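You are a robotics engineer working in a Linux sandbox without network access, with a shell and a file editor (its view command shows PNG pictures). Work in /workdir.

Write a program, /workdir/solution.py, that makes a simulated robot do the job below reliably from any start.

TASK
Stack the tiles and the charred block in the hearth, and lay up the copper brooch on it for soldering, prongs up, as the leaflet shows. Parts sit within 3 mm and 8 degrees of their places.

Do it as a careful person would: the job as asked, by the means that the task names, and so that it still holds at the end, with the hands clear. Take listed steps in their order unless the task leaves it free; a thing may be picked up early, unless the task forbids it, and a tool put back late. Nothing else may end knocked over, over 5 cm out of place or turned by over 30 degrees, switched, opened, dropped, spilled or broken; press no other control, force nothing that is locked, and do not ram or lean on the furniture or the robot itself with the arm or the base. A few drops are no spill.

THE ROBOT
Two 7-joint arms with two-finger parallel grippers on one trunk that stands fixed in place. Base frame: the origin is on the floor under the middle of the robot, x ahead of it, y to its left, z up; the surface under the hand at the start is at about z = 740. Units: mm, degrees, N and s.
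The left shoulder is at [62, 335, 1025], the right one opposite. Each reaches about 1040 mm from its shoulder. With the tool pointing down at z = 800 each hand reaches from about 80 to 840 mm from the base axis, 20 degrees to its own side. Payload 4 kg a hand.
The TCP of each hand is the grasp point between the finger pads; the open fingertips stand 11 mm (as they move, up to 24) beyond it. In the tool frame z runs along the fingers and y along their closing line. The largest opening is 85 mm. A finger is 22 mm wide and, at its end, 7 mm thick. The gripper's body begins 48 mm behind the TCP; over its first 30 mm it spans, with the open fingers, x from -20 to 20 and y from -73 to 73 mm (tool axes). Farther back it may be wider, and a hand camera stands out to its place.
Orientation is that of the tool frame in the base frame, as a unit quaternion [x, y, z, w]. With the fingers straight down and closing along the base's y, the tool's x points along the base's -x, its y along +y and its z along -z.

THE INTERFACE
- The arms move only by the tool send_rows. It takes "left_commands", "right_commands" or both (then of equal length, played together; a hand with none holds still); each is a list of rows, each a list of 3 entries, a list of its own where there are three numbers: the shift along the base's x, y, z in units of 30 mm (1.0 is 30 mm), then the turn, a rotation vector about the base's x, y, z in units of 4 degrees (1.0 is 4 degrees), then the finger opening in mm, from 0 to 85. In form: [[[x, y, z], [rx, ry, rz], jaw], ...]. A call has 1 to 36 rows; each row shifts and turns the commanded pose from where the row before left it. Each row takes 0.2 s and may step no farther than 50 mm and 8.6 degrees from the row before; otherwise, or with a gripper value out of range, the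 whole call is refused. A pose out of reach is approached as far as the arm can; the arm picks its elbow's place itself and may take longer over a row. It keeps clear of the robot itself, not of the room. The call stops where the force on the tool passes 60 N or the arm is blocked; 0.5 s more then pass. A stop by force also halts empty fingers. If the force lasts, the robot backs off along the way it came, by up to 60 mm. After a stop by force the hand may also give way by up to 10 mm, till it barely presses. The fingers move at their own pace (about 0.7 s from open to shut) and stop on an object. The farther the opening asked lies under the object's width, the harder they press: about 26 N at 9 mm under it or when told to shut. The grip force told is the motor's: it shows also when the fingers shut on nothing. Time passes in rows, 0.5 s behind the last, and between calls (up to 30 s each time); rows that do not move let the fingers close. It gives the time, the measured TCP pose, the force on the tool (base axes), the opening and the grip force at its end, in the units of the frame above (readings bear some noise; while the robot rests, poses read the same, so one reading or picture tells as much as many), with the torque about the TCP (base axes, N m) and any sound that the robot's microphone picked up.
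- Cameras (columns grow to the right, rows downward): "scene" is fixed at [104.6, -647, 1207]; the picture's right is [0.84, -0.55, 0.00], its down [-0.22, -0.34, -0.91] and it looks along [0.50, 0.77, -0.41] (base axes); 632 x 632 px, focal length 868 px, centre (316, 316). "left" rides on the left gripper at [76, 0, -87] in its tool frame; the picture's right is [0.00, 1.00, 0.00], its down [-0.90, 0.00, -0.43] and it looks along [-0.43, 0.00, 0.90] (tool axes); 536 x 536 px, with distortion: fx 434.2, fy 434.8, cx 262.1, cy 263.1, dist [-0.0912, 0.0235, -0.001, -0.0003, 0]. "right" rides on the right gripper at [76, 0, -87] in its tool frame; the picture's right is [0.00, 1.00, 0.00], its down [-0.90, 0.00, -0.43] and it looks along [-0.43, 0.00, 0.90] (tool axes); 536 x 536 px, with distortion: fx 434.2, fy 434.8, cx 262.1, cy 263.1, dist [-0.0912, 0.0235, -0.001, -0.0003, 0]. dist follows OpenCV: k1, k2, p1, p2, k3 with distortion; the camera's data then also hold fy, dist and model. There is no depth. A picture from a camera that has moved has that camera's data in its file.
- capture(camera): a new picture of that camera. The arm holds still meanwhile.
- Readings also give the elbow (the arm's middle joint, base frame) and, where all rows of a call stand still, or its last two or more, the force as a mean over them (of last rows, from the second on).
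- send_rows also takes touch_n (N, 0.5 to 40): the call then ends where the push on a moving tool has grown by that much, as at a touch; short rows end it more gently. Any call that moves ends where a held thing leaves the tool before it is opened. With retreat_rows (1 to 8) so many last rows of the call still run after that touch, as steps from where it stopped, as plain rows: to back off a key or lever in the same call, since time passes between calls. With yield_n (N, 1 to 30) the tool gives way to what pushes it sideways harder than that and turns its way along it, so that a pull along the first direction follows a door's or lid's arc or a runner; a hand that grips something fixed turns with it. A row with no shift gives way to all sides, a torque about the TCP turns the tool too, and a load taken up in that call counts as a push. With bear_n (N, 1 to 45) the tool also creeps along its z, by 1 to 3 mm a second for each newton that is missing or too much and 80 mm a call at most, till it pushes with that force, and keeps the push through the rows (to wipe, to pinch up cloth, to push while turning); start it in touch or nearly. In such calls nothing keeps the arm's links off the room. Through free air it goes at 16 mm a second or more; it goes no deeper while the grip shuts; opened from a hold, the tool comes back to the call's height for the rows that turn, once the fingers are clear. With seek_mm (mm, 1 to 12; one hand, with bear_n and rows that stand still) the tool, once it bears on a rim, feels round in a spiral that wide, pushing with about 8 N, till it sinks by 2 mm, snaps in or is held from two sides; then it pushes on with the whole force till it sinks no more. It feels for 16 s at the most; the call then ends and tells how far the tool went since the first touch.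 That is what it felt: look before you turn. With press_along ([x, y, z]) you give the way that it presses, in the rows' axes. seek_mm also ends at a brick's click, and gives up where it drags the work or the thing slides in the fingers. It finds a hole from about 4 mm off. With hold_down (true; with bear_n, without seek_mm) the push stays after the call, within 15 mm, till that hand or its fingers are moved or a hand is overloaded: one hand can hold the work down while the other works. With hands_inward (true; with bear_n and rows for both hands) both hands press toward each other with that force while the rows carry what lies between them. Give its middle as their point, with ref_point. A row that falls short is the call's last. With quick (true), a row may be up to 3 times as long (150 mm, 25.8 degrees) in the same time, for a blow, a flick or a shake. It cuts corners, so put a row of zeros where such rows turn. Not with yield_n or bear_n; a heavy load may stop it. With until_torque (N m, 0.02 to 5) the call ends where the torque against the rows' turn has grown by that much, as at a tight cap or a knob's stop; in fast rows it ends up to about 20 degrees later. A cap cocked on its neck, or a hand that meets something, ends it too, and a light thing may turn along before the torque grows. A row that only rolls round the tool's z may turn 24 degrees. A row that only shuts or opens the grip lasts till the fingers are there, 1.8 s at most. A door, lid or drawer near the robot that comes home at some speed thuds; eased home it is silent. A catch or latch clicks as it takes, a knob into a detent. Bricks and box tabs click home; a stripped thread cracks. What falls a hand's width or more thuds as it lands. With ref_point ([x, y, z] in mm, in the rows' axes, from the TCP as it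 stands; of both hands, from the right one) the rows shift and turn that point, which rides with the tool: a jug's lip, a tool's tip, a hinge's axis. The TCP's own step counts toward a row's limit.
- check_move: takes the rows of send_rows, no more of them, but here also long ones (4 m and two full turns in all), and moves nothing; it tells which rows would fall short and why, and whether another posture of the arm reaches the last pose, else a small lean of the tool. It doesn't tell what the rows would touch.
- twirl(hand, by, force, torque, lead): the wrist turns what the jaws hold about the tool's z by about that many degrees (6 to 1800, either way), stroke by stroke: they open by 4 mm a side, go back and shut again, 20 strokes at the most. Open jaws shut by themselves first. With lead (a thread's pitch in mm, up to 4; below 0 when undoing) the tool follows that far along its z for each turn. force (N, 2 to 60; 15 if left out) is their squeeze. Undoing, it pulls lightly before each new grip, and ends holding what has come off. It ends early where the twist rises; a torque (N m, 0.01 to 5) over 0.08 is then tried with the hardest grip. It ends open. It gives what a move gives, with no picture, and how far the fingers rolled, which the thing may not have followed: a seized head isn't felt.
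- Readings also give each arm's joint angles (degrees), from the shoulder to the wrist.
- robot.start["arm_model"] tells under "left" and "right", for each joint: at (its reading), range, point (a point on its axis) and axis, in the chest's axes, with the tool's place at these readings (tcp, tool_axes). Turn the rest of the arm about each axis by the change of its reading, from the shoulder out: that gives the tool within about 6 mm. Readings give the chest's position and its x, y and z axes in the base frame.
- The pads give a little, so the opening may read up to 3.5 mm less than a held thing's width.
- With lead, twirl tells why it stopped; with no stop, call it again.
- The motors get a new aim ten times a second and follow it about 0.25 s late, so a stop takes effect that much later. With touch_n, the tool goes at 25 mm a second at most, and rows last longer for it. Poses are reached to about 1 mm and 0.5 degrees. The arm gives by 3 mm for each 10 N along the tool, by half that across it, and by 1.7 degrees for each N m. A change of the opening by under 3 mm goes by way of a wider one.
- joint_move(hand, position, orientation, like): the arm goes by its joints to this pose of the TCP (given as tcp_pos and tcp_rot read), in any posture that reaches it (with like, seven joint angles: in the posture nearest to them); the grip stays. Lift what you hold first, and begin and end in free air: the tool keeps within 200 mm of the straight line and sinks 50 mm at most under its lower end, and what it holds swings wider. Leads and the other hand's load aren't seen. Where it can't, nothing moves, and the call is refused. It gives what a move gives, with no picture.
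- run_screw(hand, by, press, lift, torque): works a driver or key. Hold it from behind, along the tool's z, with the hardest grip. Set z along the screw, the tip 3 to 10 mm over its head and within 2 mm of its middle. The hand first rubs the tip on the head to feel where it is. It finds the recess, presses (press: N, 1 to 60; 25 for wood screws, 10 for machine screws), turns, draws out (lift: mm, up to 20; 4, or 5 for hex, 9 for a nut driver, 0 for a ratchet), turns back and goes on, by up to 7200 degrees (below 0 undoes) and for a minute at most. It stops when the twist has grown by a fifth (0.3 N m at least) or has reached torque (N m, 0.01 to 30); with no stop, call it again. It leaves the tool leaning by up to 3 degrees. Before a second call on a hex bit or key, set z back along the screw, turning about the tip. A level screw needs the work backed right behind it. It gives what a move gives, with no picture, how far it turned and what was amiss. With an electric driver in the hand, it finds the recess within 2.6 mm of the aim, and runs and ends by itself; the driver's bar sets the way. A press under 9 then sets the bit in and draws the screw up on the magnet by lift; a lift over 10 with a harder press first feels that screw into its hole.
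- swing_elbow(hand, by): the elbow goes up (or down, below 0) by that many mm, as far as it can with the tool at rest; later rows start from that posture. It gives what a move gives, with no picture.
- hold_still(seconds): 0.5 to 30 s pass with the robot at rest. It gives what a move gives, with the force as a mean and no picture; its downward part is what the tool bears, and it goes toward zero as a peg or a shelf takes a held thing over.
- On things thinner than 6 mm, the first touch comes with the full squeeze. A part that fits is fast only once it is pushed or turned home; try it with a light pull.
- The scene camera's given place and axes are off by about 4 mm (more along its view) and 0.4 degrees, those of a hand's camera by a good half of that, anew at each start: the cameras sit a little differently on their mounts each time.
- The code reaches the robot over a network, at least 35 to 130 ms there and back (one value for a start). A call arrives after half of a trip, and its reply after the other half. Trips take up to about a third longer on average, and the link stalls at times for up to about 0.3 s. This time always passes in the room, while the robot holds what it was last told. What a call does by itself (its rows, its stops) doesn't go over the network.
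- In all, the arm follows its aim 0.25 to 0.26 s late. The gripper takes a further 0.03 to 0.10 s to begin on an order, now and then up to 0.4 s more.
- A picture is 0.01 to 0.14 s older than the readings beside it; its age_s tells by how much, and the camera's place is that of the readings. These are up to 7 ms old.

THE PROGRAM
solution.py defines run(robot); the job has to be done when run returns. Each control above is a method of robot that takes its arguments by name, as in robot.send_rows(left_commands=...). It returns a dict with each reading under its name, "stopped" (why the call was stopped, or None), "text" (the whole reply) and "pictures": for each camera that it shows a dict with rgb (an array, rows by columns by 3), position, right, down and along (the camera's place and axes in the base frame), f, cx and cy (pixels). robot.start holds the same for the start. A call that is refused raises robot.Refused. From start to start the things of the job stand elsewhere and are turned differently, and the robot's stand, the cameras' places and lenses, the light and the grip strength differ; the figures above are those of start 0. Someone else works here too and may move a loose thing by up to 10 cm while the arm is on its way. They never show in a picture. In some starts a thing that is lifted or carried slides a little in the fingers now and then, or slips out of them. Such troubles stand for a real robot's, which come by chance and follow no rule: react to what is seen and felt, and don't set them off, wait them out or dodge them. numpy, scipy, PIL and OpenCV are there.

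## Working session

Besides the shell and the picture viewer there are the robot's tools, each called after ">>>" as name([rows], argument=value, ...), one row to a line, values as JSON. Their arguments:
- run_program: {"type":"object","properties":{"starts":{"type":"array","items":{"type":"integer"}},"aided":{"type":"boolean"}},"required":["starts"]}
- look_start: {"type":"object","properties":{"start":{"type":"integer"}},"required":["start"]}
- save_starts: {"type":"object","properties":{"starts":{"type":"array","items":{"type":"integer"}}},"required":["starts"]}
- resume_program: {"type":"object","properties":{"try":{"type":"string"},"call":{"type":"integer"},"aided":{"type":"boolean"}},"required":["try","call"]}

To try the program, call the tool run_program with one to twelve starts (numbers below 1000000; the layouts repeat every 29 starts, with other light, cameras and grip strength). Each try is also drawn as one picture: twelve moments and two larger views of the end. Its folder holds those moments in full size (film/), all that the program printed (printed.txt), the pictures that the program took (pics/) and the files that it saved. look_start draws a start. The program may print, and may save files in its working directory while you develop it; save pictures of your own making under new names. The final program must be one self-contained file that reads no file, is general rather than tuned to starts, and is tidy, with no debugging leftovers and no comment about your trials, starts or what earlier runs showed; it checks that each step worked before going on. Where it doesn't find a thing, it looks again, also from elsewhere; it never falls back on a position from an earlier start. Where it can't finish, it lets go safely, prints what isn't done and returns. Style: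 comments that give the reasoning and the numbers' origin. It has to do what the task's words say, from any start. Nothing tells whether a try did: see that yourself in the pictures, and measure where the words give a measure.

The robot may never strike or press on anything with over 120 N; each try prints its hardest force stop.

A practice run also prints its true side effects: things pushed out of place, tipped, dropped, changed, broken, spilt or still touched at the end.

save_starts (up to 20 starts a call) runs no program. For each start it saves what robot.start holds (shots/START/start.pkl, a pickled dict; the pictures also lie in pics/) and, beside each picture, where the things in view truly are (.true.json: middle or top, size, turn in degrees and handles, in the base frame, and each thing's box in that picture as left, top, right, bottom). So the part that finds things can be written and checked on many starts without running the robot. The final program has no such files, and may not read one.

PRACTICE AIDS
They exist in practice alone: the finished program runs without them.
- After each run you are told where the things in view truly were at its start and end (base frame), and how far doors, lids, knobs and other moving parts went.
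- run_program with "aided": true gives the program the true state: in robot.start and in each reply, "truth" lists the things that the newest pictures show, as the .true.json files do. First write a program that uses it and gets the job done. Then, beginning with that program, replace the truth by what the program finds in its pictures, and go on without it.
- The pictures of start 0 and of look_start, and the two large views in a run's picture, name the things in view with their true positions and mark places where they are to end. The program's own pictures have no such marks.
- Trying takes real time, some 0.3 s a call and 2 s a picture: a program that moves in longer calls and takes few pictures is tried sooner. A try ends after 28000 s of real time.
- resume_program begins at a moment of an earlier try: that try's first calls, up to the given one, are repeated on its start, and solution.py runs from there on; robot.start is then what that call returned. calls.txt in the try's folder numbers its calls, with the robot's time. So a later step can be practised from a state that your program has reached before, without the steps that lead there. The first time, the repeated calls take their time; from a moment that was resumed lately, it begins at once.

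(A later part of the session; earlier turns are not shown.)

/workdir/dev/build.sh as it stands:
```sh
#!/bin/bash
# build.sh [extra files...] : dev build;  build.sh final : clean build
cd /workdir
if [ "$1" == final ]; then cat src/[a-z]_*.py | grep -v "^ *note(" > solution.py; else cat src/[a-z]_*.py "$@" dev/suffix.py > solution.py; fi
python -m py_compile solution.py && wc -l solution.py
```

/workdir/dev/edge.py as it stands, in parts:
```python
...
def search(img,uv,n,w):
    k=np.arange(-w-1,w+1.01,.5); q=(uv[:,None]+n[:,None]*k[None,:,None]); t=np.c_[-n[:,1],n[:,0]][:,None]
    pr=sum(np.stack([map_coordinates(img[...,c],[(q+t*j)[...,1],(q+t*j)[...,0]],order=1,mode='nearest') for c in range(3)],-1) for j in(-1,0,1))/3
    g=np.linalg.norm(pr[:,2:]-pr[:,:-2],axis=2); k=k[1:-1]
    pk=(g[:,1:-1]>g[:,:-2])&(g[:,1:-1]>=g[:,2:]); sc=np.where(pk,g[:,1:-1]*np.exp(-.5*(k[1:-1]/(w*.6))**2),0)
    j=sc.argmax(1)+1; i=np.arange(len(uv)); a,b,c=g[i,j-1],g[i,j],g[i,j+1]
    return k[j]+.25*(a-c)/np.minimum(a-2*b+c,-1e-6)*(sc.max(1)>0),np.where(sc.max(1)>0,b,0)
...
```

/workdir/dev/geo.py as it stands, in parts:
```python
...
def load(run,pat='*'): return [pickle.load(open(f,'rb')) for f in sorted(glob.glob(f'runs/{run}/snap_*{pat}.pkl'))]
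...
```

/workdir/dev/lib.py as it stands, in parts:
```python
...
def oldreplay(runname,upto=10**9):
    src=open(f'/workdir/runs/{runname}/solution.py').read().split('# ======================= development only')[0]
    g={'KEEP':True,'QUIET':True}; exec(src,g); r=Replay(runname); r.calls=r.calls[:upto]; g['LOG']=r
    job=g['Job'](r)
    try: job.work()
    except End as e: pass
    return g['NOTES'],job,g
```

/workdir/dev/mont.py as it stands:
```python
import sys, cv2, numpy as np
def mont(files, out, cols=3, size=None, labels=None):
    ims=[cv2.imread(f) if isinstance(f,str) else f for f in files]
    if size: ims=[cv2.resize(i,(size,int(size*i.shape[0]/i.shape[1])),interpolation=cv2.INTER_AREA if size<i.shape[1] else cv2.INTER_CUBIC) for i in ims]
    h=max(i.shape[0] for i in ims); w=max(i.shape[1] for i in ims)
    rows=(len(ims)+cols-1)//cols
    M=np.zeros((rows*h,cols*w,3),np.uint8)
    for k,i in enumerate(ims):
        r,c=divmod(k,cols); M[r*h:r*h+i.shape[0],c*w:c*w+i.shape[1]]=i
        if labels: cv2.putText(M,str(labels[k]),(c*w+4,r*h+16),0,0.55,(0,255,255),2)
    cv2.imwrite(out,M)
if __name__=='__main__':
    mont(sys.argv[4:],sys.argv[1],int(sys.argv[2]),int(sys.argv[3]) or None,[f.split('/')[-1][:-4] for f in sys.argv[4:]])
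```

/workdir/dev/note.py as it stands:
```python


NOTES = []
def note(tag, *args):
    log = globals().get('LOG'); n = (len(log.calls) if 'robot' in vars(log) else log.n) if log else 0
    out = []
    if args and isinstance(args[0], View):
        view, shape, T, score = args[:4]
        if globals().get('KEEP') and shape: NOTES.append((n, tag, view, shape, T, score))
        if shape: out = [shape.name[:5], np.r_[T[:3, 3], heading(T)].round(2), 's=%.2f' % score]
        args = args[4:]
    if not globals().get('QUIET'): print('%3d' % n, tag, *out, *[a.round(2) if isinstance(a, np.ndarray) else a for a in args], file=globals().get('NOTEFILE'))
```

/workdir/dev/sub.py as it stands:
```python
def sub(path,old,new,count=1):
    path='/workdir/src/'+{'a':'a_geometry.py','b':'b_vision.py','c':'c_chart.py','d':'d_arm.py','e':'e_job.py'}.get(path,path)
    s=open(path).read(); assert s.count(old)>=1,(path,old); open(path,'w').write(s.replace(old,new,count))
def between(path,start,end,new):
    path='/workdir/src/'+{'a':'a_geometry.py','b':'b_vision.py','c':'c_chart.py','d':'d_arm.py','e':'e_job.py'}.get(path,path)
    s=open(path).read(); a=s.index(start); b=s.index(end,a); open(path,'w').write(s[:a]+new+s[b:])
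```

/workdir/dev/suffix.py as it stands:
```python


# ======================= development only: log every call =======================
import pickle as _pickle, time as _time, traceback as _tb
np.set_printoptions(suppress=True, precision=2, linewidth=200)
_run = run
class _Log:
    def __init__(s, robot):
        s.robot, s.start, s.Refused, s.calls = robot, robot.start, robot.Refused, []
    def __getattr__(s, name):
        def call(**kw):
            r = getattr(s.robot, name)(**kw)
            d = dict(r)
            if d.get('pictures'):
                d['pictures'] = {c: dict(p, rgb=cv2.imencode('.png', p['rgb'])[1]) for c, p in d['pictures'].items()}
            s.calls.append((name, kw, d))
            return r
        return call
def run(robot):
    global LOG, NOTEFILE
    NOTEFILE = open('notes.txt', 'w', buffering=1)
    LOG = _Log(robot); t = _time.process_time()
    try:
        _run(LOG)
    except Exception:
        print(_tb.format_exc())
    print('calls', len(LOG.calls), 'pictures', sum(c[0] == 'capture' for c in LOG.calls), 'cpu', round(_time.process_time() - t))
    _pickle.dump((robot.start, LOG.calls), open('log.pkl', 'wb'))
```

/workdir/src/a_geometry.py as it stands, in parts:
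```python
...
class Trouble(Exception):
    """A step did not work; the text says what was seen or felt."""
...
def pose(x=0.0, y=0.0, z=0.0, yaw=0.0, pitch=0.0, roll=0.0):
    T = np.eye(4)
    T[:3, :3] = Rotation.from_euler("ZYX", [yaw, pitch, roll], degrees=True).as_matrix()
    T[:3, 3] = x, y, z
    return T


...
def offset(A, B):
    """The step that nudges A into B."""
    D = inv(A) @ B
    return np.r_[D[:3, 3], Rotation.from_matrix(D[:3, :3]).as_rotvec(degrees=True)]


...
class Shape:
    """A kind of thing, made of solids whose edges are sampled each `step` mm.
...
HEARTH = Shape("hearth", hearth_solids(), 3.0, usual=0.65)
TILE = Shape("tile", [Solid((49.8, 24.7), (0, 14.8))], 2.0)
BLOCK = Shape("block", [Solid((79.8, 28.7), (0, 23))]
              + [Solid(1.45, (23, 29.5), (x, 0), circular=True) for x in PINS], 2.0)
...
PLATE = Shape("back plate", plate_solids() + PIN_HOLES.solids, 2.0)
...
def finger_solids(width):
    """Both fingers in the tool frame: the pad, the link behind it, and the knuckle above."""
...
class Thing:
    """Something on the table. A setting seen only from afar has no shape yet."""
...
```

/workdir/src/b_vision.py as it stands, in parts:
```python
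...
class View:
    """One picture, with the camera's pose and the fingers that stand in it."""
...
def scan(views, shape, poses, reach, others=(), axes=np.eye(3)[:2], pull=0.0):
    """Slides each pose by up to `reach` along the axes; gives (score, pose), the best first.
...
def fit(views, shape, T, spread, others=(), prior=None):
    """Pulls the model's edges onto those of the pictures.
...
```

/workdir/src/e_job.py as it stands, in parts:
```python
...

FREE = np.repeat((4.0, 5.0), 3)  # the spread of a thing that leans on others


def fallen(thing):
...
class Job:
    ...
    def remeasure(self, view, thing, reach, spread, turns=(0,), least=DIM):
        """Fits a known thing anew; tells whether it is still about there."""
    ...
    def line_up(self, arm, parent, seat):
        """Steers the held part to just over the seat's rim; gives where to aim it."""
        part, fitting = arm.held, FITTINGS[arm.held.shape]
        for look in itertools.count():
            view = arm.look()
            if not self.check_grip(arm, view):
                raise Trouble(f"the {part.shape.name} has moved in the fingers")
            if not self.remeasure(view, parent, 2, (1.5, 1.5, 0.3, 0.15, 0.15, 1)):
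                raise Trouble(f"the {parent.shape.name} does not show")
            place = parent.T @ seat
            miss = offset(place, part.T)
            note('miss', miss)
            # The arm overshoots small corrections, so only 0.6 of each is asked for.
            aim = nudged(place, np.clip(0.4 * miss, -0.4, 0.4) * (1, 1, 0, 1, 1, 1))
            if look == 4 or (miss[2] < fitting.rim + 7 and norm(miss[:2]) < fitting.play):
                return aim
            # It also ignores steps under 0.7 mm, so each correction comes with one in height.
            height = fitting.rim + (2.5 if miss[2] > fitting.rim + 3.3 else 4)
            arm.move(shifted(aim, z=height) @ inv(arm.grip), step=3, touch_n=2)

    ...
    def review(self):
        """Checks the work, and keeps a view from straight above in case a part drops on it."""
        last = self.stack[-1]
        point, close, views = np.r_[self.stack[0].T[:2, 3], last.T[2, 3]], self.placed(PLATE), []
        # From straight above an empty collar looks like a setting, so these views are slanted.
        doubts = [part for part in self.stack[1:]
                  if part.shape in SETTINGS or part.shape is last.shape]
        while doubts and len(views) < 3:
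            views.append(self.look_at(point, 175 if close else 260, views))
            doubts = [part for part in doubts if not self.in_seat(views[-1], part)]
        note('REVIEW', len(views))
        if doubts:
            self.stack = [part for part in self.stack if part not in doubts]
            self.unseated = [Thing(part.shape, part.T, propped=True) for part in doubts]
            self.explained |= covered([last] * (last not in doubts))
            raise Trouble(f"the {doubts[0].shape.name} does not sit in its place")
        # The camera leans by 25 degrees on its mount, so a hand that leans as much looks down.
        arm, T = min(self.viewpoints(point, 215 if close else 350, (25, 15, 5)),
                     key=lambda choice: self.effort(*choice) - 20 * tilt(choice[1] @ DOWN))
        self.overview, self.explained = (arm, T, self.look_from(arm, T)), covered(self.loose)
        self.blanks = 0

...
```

```bash
cd /workdir && cat dev/lib.py; cat dev/seats.py | head -40
```

```text
import sys, os, glob, json, pickle, time
sys.path.insert(0,'/workdir/dev')
from mont import mont
for _f in sorted(glob.glob('/workdir/src/[a-z]_*.py')): exec(compile(open(_f).read(),_f,'exec'))
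np.set_printoptions(suppress=True,precision=2,linewidth=220)
def shot(i): return pickle.load(open(f'/workdir/shots/{i}/start.pkl','rb'))
def truth(i):
    out={}
    for c in('scene','left','right'):
        for t in json.load(open(f'/workdir/shots/{i}/pics/000_{c}.true.json'))['things']: out[(t['name'],tuple(t['centre']))]=t
    return list(out.values())
def overlay(v,items,size=400,others=(),pad=14,col=(255,255,0)):
    uv=np.vstack([v.edges(s,T,others)[1] for s,T in items])
    im=v.rgb.astype(np.uint8)[:,:,::-1]
    if len(uv)==0: return cv2.resize(im,(size,size))
    c=(uv.min(0)+uv.max(0))/2; h=min((uv.max(0)-uv.min(0)).max()/2+pad,290); k=size/2/h
    M=np.array([[k,0,size/2-k*c[0]],[0,k,size/2-k*c[1]]]); im=cv2.warpAffine(im,M,(size,size),flags=cv2.INTER_CUBIC)
    for p in (uv-c)*k+size/2: cv2.circle(im,(int(p[0]*16),int(p[1]*16)),12,col,-1,cv2.LINE_AA,4)
    return im
def loadlog(run):
    f=glob.glob(f'/workdir/runs/{run}/log.pkl')[0]
    start,calls=pickle.load(open(f,'rb')); return start,calls
def unpack(d):
    d=dict(d)
    if d.get('pictures'): d['pictures']={c:dict(p,rgb=cv2.imdecode(p['rgb'],1)) for c,p in d['pictures'].items()}
    return d
class End(BaseException): pass
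class Replay:
    class Refused(Exception): pass
    def __init__(s,run): s.start,s.calls=loadlog(run); s.n=0
    def __getattr__(s,name):
        def call(**kw):
            if s.n>=len(s.calls) or s.calls[s.n][0]!=name: raise End(f'call {s.n}: {name} vs {s.calls[s.n][0] if s.n<len(s.calls) else None}')
            s.n+=1; return unpack(s.calls[s.n-1][2])
        return call
def allviews(run):
    r=Replay(run); arms={h:Arm(r,h) for h in('left','right')}; out=[]
    while r.n<len(r.calls):
        name,kw,d=r.calls[r.n]
        if name=='capture': v=arms[kw['camera']].look(); v.arm=kw['camera']; v.call=r.n; out.append(v)
        else:
            r.n+=1
            if 'left_tcp_pos' in d:
                for a in arms.values(): a.reading=d
    return out
def mosaic(views):
    pts=np.dstack([GRID,np.full(GRID.shape[:2],TABLE+3)]); best=np.full(GRID.shape[:2],1e9); im=np.zeros(GRID.shape[:2]+(3,),np.uint8)
    for v in views:
        d=np.where(grown(v.shows(pts.reshape(-1,3)).reshape(best.shape),-4),norm(pts-v.T[:3,3],axis=2),2e9); k=d<best
        im[k]=sample(cv2.GaussianBlur(v.rgb,(0,0),.7),v.project(pts))[k][:,::-1]; best=np.minimum(best,d)
    return im
def drawchart(views,found,heights):
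    im=mosaic(views); h=heights>0
    im[h]=im[h]*.6+.4*cv2.applyColorMap(np.clip(heights+30,0,255).astype(np.uint8),cv2.COLORMAP_TURBO)[h]
    for t in found:
        m=footprint(t.shape or TUBE,t.T,GRID,0 if t.shape else 8); im[m&~grown(m,-2)]=(0,255,0) if t.shape else (255,0,255)
    return im[::-1,::-1].copy()
exec(open('/workdir/dev/note.py').read())
def replay(runname,quiet=False):
    global LOG,KEEP,QUIET
    LOG=Replay(runname); KEEP=True; QUIET=quiet; NOTES.clear(); job=Job(LOG)
    try: job.work()
    except End as e: print('END',e)
    return job
# keep.py run : replays a run with its own solution.py, pickles nothing; returns notes
def oldreplay(runname,upto=10**9):
    src=open(f'/workdir/runs/{runname}/solution.py').read().split('# ======================= development only')[0]
    g={'KEEP':True,'QUIET':True}; exec(src,g); r=Replay(runname); r.calls=r.calls[:upto]; g['LOG']=r
    job=g['Job'](r)
    try: job.work()
    except End as e: pass
    return g['NOTES'],job,g
import glob,re,sys,collections,numpy as np
np.set_printoptions(suppress=True,precision=2,linewidth=200)
cnt=collections.defaultdict(list); ev=collections.defaultdict(list)
for f in sorted(sum((glob.glob(f'/workdir/runs/{a}*/notes.txt') for a in sys.argv[1:]),[])):
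    cur=None
    for l in open(f):
        w=l.split()
        if len(w)<2: continue
        if w[1]=='SEAT': cur=[w[2],[],f.split('/')[3],w[0]]
        elif cur and w[1]=='lowered': cur[1].append([float(x) for x in re.search(r'\[(.*?)\]',l)[1].split()])
        elif cur and w[1] in('REVIEW','TROUBLE'):
            if cur[1]:
                cnt[cur[0]].append(len(cur[1])+(100 if w[1]=='TROUBLE' else 0))
                for k,e in enumerate(cur[1]): ev[cur[0]].append(e+[k==len(cur[1])-1 and w[1]=='REVIEW'])
                if len(cur[1])>=5: print(cur[2],cur[3],cur[0],np.array(cur[1])[:,:3].T.tolist(),np.array(cur[1])[:,5])
            cur=None
for k,v in cnt.items():
    e=np.array(ev[k]); ok=e[:,6]>0; r=np.hypot(e[:,0],e[:,1])
    print(k,sorted(collections.Counter(v).items()),'| ok z',np.percentile(e[ok,2],[0,50,100]),'miss z',np.percentile(e[~ok,2],[0,50,100]) if (~ok).any() else '','| P(ok) by r',[('%d/%d'%(ok[(r>=a)&(r<b)].sum(),((r>=a)&(r<b)).sum())) for a,b in((0,.3),(.3,.5),(.5,.7),(.7,1),(1,9))],'mean ok',e[ok,:2].mean(0),'miss',e[~ok,:2].mean(0) if (~ok).any() else '')
```

```bash
cd /workdir && mkdir -p dev/pl && cat > dev/plget.py <<'E'
exec(open('/workdir/dev/lib.py').read())
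import re
def pack(v): return (dict(v.picture,rgb=cv2.imencode('.png',v.picture['rgb'])[1]),v.T,v.fingers.T,v.fingers.shape.solids)
for run in sys.argv[1:]:
    if os.path.exists(f'/workdir/dev/pl/{run}.pkl'): continue
    lines=open(f'/workdir/runs/{run}/notes.txt').read().split('\n')
    stop=[int(l.split()[0]) for l in lines if 'SEAT tube' in l]
    if not stop: continue
    notes,job,g=oldreplay(run,stop[0])
    b=max(int(l.split()[0]) for l in lines if 'SEAT block' in l and int(l.split()[0])<stop[0])
    out=[(n,tag,(dict(v.picture,rgb=cv2.imencode('.png',v.picture['rgb'])[1]),v.T,v.fingers.T,float(2*v.fingers.shape.solids[1].frame[1,3]-7)),s.name,T,sc) for n,tag,v,s,T,sc in notes if n>=b and tag in('grip','remeasure') and s.name in('hearth','block','back plate')]
    pickle.dump((out,[(t.shape.name,t.T,t.seat) for t in job.stack],[l for l in lines if l and b<=int(l.split()[0])<stop[0] and re.search('lowered|SEAT|REVIEW|TROUBLE',l)]),open(f'/workdir/dev/pl/{run}.pkl','wb'))
    print(run,len(out),flush=True)
E
export OMP_NUM_THREADS=1 OPENBLAS_NUM_THREADS=1
(timeout 560 python dev/plget.py $(ls runs | grep ^027_) > /tmp/a.log 2>&1 &  timeout 560 python dev/plget.py $(ls runs | grep ^019_) $(ls runs | grep ^025_) > /tmp/b.log 2>&1; wait); tail -n 20 /tmp/a.log /tmp/b.log
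```

```text
==> /tmp/a.log <==
Looking again, since the tile is no longer where it was.
Looking again, since the back plate did not go into its seat.
027_start119 84
027_start126 19
Looking again, since the tile is no longer where it was.
Looking again, since the block has moved in the fingers.
Looking again, since the back plate has moved in the fingers.
027_start127 37

==> /tmp/b.log <==
019_start35 15
019_start46 17
Looking again, since the tile is no longer where it was.
Looking again, since the block has moved in the fingers.
019_start49 21
019_start50 25
019_start52 21
019_start53 17
Looking again, since the tile is no longer where it was.
019_start54 17
Looking again, since the left hand was stopped in row 12 (left hand): the held thing left the tool.
Looking again, since the fingers touch something on their way down to the tile.
Looking again, since the tile has moved in the fingers.
019_start55 17
```

```bash
cd /workdir; pgrep -af plget; ls dev/pl; uptime; free -m | head -2; wc -l solution.py
```

```text
019_start35.pkl
019_start46.pkl
019_start49.pkl
019_start50.pkl
019_start52.pkl
019_start53.pkl
019_start54.pkl
019_start55.pkl
027_start119.pkl
027_start126.pkl
027_start127.pkl
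 09:17:00 up 15:02,  0 users,  load average: 0.00, 0.14, 0.58
               total        used        free      shared  buff/cache   available
Mem:            3984         286        3768          13         106        3697
1717 solution.py
```

```bash
cd /workdir && cat > dev/pl.py <<'E'
exec(open('/workdir/dev/lib.py').read())
QUIET=True
def mk(p):
    pic,T,tool,w=p; return View(dict(pic,rgb=cv2.imdecode(pic['rgb'],1)),T,Thing(Shape("f",finger_solids(w),30),tool))
def rem(view,shape,T0,others,reach,spread,turns=(0,)):
    T=scan([view],shape,[T0@pose(yaw=t) for t in turns],reach,others,pull=.03)[0][1]
    s,T,_=fit([view],shape,T,spread,others,prior=T0); return s,T
def cases():
    for f in sorted(glob.glob('/workdir/dev/pl/*.pkl')):
        out,stack,lines=pickle.load(open(f,'rb'))
        k=max(i for i,o in enumerate(out) if o[1]=='grip' and o[3]=='block')
        H=[o for o in out[k:] if o[3]=='hearth'][0][4]
        rev=[o for o in out[k:] if o[1]=='remeasure' and o[3]=='block'][0]
        ups=[(a,b) for a,b in zip(out[k:],out[k+1:]) if a[1]=='grip' and a[3]=='back plate' and b[3]=='block']
        seats=[s for n,T,s in stack if n=='tile']; bseat=[s for n,T,s in stack if n=='block'][0]
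        low={int(l.split()[0]):float(l.split('[')[1].split()[2]) for l in lines if 'lowered' in l}
        yield f.split('/')[-1][:-4],H,seats,bseat,rev,ups,low
if __name__=='__main__':
  for name,H,seats,bseat,rev,ups,low in cases():
    tiles=lambda H:[Thing(TILE,H@s) for s in seats]
    v=mk(rev[2]); s,Hr=rem(v,HEARTH,H,tiles(H)+[Thing(BLOCK,rev[4])],2,(1.5,1.5,.3,.15,.15,1))
    on=inv(Hr)@rev[4]; print(name,'review: block on hearth',offset(bseat,on)[[0,1,2,5]],'s %.2f %.2f'%(s,rev[5]))
    row=[]
    for a,b in ups[:9]:
        v=mk(b[2]); plate=Thing(PLATE,a[4])
        s,Hv=rem(v,HEARTH,Hr,tiles(Hr)+[Thing(BLOCK,Hr@on),plate],2,(1.5,1.5,.3,.15,.15,1))
        d=offset(Hv@on,b[4]); row.append('%+.1f/%+.1f(%.2f)%s'%(d[0],d[1],s,'' if b[0]+1 not in low else ' IN' if low[b[0]+1]<3.4 else ' miss'))
    print('    own - by hearth:',' '.join(row))
E
timeout 300 python dev/pl.py
```

```text
019_start35 review: block on hearth [-0.4  -0.81  0.15 -0.03] s 0.98 0.89
    own - by hearth: +1.0/+0.1(0.85) +1.2/-0.2(0.86) +1.0/-0.2(0.88) IN
019_start46 review: block on hearth [ 0.24 -0.22  0.22 -0.05] s 0.98 0.82
    own - by hearth: +0.8/+0.4(0.83) +0.6/+0.4(0.81) +0.7/+0.8(0.86) IN
019_start49 review: block on hearth [ 0.13  0.63 -0.37 -0.13] s 0.94 0.80
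    own - by hearth: -0.3/+0.2(0.89) -0.3/+0.1(0.90) -0.5/+0.2(0.97) IN
019_start50 review: block on hearth [-0.29  0.24  0.34  0.26] s 0.94 0.82
    own - by hearth: +0.3/+1.3(0.80) +0.4/+1.0(0.81) +0.5/+0.8(0.83) -0.1/+0.9(0.83) IN
019_start52 review: block on hearth [ 0.68 -0.9   0.01  0.07] s 0.92 0.80
    own - by hearth: -0.4/+0.2(0.86) -0.4/+0.1(0.87) IN
019_start53 review: block on hearth [ 0.44 -0.08  0.1   0.05] s 0.99 0.82
    own - by hearth: -0.3/+0.5(0.89) -0.3/+0.1(0.92) IN
019_start54 review: block on hearth [ 0.22 -0.21  0.28 -0.12] s 0.96 0.82
    own - by hearth: -0.5/+0.4(0.89) -0.1/-0.2(0.95) IN
019_start55 review: block on hearth [ 0.1  -0.4   0.16 -0.15] s 0.94 0.85
    own - by hearth: +1.0/+0.1(0.85) +1.0/+0.1(0.94) +1.1/+0.1(0.95) +0.9/+0.2(0.94) IN
027_start119 review: block on hearth [-0.64 -0.79  0.47  0.16] s 0.95 0.87
    own - by hearth: -0.9/+0.2(0.84) +0.3/+0.4(0.91) +0.2/+0.4(0.88) -1.3/+0.5(0.90) -2.8/+0.4(0.90) miss -1.8/+0.3(0.86) miss -3.1/+0.4(0.85) -2.9/+0.3(0.85) miss -2.8/+0.5(0.81)
027_start126 review: block on hearth [ 0.61 -0.06  0.08  0.22] s 0.91 0.80
    own - by hearth: -0.4/+0.7(0.83) +0.2/+0.9(0.95) -0.0/+0.8(0.88) IN
027_start127 review: block on hearth [-0.33 -1.12 -0.25  0.02] s 0.96 0.84
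    own - by hearth: +1.6/-0.3(0.87) +2.6/-0.5(0.95) +2.6/-0.4(0.93) miss +2.6/-0.5(0.93) +2.6/-0.6(0.90) +2.5/-0.5(0.92) miss +1.9/-0.5(0.86) IN
```

```bash
cd /workdir && cat > dev/pl2.py <<'E'
exec(open('/workdir/dev/pl.py').read().split("if __name__")[0])
SP=(1.5,1.5,.3,.15,.15,1)
for name,H,seats,bseat,rev,ups,low in cases():
    tiles=lambda H:[Thing(TILE,H@s) for s in seats]
    v=mk(rev[2]); s,Hr=rem(v,HEARTH,H,tiles(H)+[Thing(BLOCK,rev[4])],2,SP)
    on=inv(Hr)@rev[4]; rows=[[],[],[]]; Hv=H
    for a,b in ups[:8]:
        v=mk(b[2]); plate=Thing(PLATE,a[4])
        s,Hv=rem(v,HEARTH,Hv,tiles(H)+[Thing(BLOCK,Hv@bseat),plate],2,SP); oth=tiles(H)+[Thing(HEARTH,Hv),plate]
        for row,(T0,reach,sp) in zip(rows,[(Hv@bseat,.5,SP),(Hv@bseat,0,(.2,1,.3,.15,.15,1)),(Hv@on,0,(.05,1,.3,.15,.15,1))]):
            s,T=rem(v,BLOCK,T0,oth,reach,sp); d=offset(Hv@on,T); row.append('%+.1f/%+.1f(%.2f)'%(d[0],offset(b[4],T)[1],s))
    print(name,offset(bseat,on)[:2])
    for k,row in enumerate(rows): print('   V%d'%k,' '.join(row))
E
timeout 400 python dev/pl2.py
```

```text
019_start35 [-0.4  -0.81]
   V0 +1.0/+0.0(0.88) +1.1/+0.0(0.99) +1.0/+0.0(0.98)
   V1 +0.9/-0.0(0.87) +0.4/+0.4(0.83) +0.9/+0.1(0.97)
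   V2 +0.0/+0.0(0.81) +0.0/+0.1(0.78) +0.0/-0.1(0.85)
019_start46 [ 0.24 -0.22]
   V0 +0.6/-0.2(0.84) +0.7/-0.1(0.87) +0.7/-0.0(0.88)
   V1 +0.4/-0.2(0.84) +0.2/+0.3(0.80) +0.1/+0.3(0.82)
   V2 +0.0/+0.1(0.71) +0.0/+0.1(0.69) +0.0/+0.1(0.77)
019_start49 [0.13 0.63]
   V0 -0.3/-0.0(0.88) -0.3/-0.0(0.91) -0.5/+0.0(0.96)
   V1 -0.3/-0.0(0.88) -0.3/-0.0(0.91) -0.4/-0.0(0.96)
   V2 -0.0/-0.1(0.83) -0.0/+0.1(0.90) +0.0/-0.0(0.88)
019_start50 [-0.29  0.24]
   V0 -0.3/-0.2(0.70) -0.7/-0.3(0.80) +0.4/+0.1(0.87) +0.7/+0.1(0.88)
   V1 +0.2/-1.1(0.72) +0.2/-0.9(0.56) +0.3/+0.2(0.84) +0.6/+0.1(0.84)
   V2 -0.0/-0.3(0.74) +0.0/-0.5(0.81) -0.0/+0.0(0.83) +0.0/+0.1(0.80)
019_start52 [ 0.68 -0.9 ]
   V0 -1.3/+0.0(1.04) -1.3/+0.0(1.01)
   V1 -1.3/+0.0(1.04) -1.3/+0.0(1.01)
   V2 -0.0/-0.2(0.77) -0.0/+0.2(0.74)
019_start53 [ 0.44 -0.08]
   V0 -0.5/+0.0(0.91) -0.5/-0.1(1.02)
   V1 -0.5/+0.0(0.91) -0.5/-0.1(1.02)
   V2 -0.0/-0.1(0.90) -0.0/-0.2(0.99)
019_start54 [ 0.22 -0.21]
   V0 -0.6/+0.1(0.99) -0.4/-0.1(0.97)
   V1 -0.6/+0.0(0.99) -0.4/-0.1(0.97)
   V2 -0.0/-0.2(0.87) -0.1/-0.1(0.94)
019_start55 [ 0.1 -0.4]
   V0 +1.0/-0.0(0.93) +0.5/-0.2(0.88) +0.7/-0.2(0.85) +0.3/+0.3(0.91)
   V1 +0.2/-0.0(0.87) +0.0/+0.2(0.89) +0.1/+0.2(0.91) +0.2/+0.3(0.93)
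   V2 +0.0/-0.1(0.85) +0.0/-0.2(0.93) +0.0/-0.2(0.91) +0.0/-0.4(0.88)
027_start119 [-0.64 -0.79]
   V0 +0.2/+0.1(0.72) -0.1/+0.0(0.81) +0.3/+0.0(0.80) +0.2/+0.0(0.79) +0.2/+0.1(0.82) -0.4/+0.0(0.73) -0.5/+0.4(0.80) -0.7/+0.3(0.78)
   V1 +0.4/+0.1(0.72) +0.7/-0.0(0.74) +0.4/-0.0(0.81) +0.3/+0.0(0.80) +0.3/-0.0(0.79) +0.5/+0.1(0.81) +0.6/+0.2(0.63) +0.5/+0.0(0.60)
   V2 +0.0/+0.1(0.71) -0.0/-0.0(0.81) +0.0/+0.1(0.77) +0.0/+0.0(0.79) -0.0/+0.0(0.81) -0.0/+0.0(0.84) -0.1/-0.3(0.75) -0.0/-0.4(0.61)
027_start126 [ 0.61 -0.06]
   V0 -0.4/+0.1(0.81) +0.2/+0.0(0.76) +0.2/-0.1(0.81)
   V1 -0.6/-0.2(0.69) -0.4/-0.7(0.66) -0.3/+0.2(0.71)
   V2 -0.0/-0.1(0.77) +0.0/+0.0(0.78) +0.0/-0.2(0.83)
027_start127 [-0.33 -1.12]
   V0 +1.7/+0.0(0.97) +0.9/+0.0(0.94) +1.1/+0.1(0.94) +1.1/+0.1(0.95) +1.1/+1.6(0.69) +1.0/+0.9(0.60) +0.7/+0.0(0.81)
   V1 +0.5/+1.2(0.48) +0.9/+0.9(0.62) +1.0/+0.8(0.61) +1.0/+0.9(0.75) +1.0/+0.9(0.72) +0.9/+0.9(0.59) +0.6/+1.8(0.48)
   V2 +0.0/+0.1(0.86) -0.0/+0.0(0.54) -0.0/-0.2(0.55) -0.0/-0.1(0.54) -0.0/-0.2(0.55) -0.0/+0.0(0.54) -0.0/+0.1(0.55)
```

```bash
cd /workdir && python - <<'E'
import sys; sys.path.insert(0,'dev')
from sub import *
sub('e','''FREE = np.repeat((4.0, 5.0), 3)  # the spread of a thing that leans on others
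''','''FREE = np.repeat((4.0, 5.0), 3)  # the spread of a thing that leans on others
FIXED = (1.5, 1.5, 0.3, 0.15, 0.15, 1)  # of a thing in place: only the cameras' errors move it
''')
sub('e','''            if not self.remeasure(view, parent, 2, (1.5, 1.5, 0.3, 0.15, 0.15, 1)):
                raise Trouble(f"the {parent.shape.name} does not show")
''','''            # The plate hides the pins, and the block's dark ends are easily taken for the
            # hearth's walls. So it is the hearth that places the block along its length.
            base = self.stack[0] if parent.shape is BLOCK else parent
            if not self.remeasure(view, base, 2, FIXED):
                raise Trouble(f"the {base.shape.name} does not show")
            if base is not parent:
                parent.T = base.T @ parent.seat
                self.remeasure(view, parent, 0, (0.05, *FIXED[1:]))
''')
sub('e','''        # The camera leans by 25 degrees on its mount, so a hand that leans as much looks down.
''','''        if last.shape is BLOCK:  # while its pins show, note just where in the hearth it lies
            for thing in (self.stack[0], last):
                self.remeasure(views[-1], thing, 2, FIXED, (-1.5, 0, 1.5))
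            last.seat = inv(self.stack[0].T) @ last.T
        # The camera leans by 25 degrees on its mount, so a hand that leans as much looks down.
''')
E
dev/build.sh dev/note.py
```

```text
1728 solution.py
```

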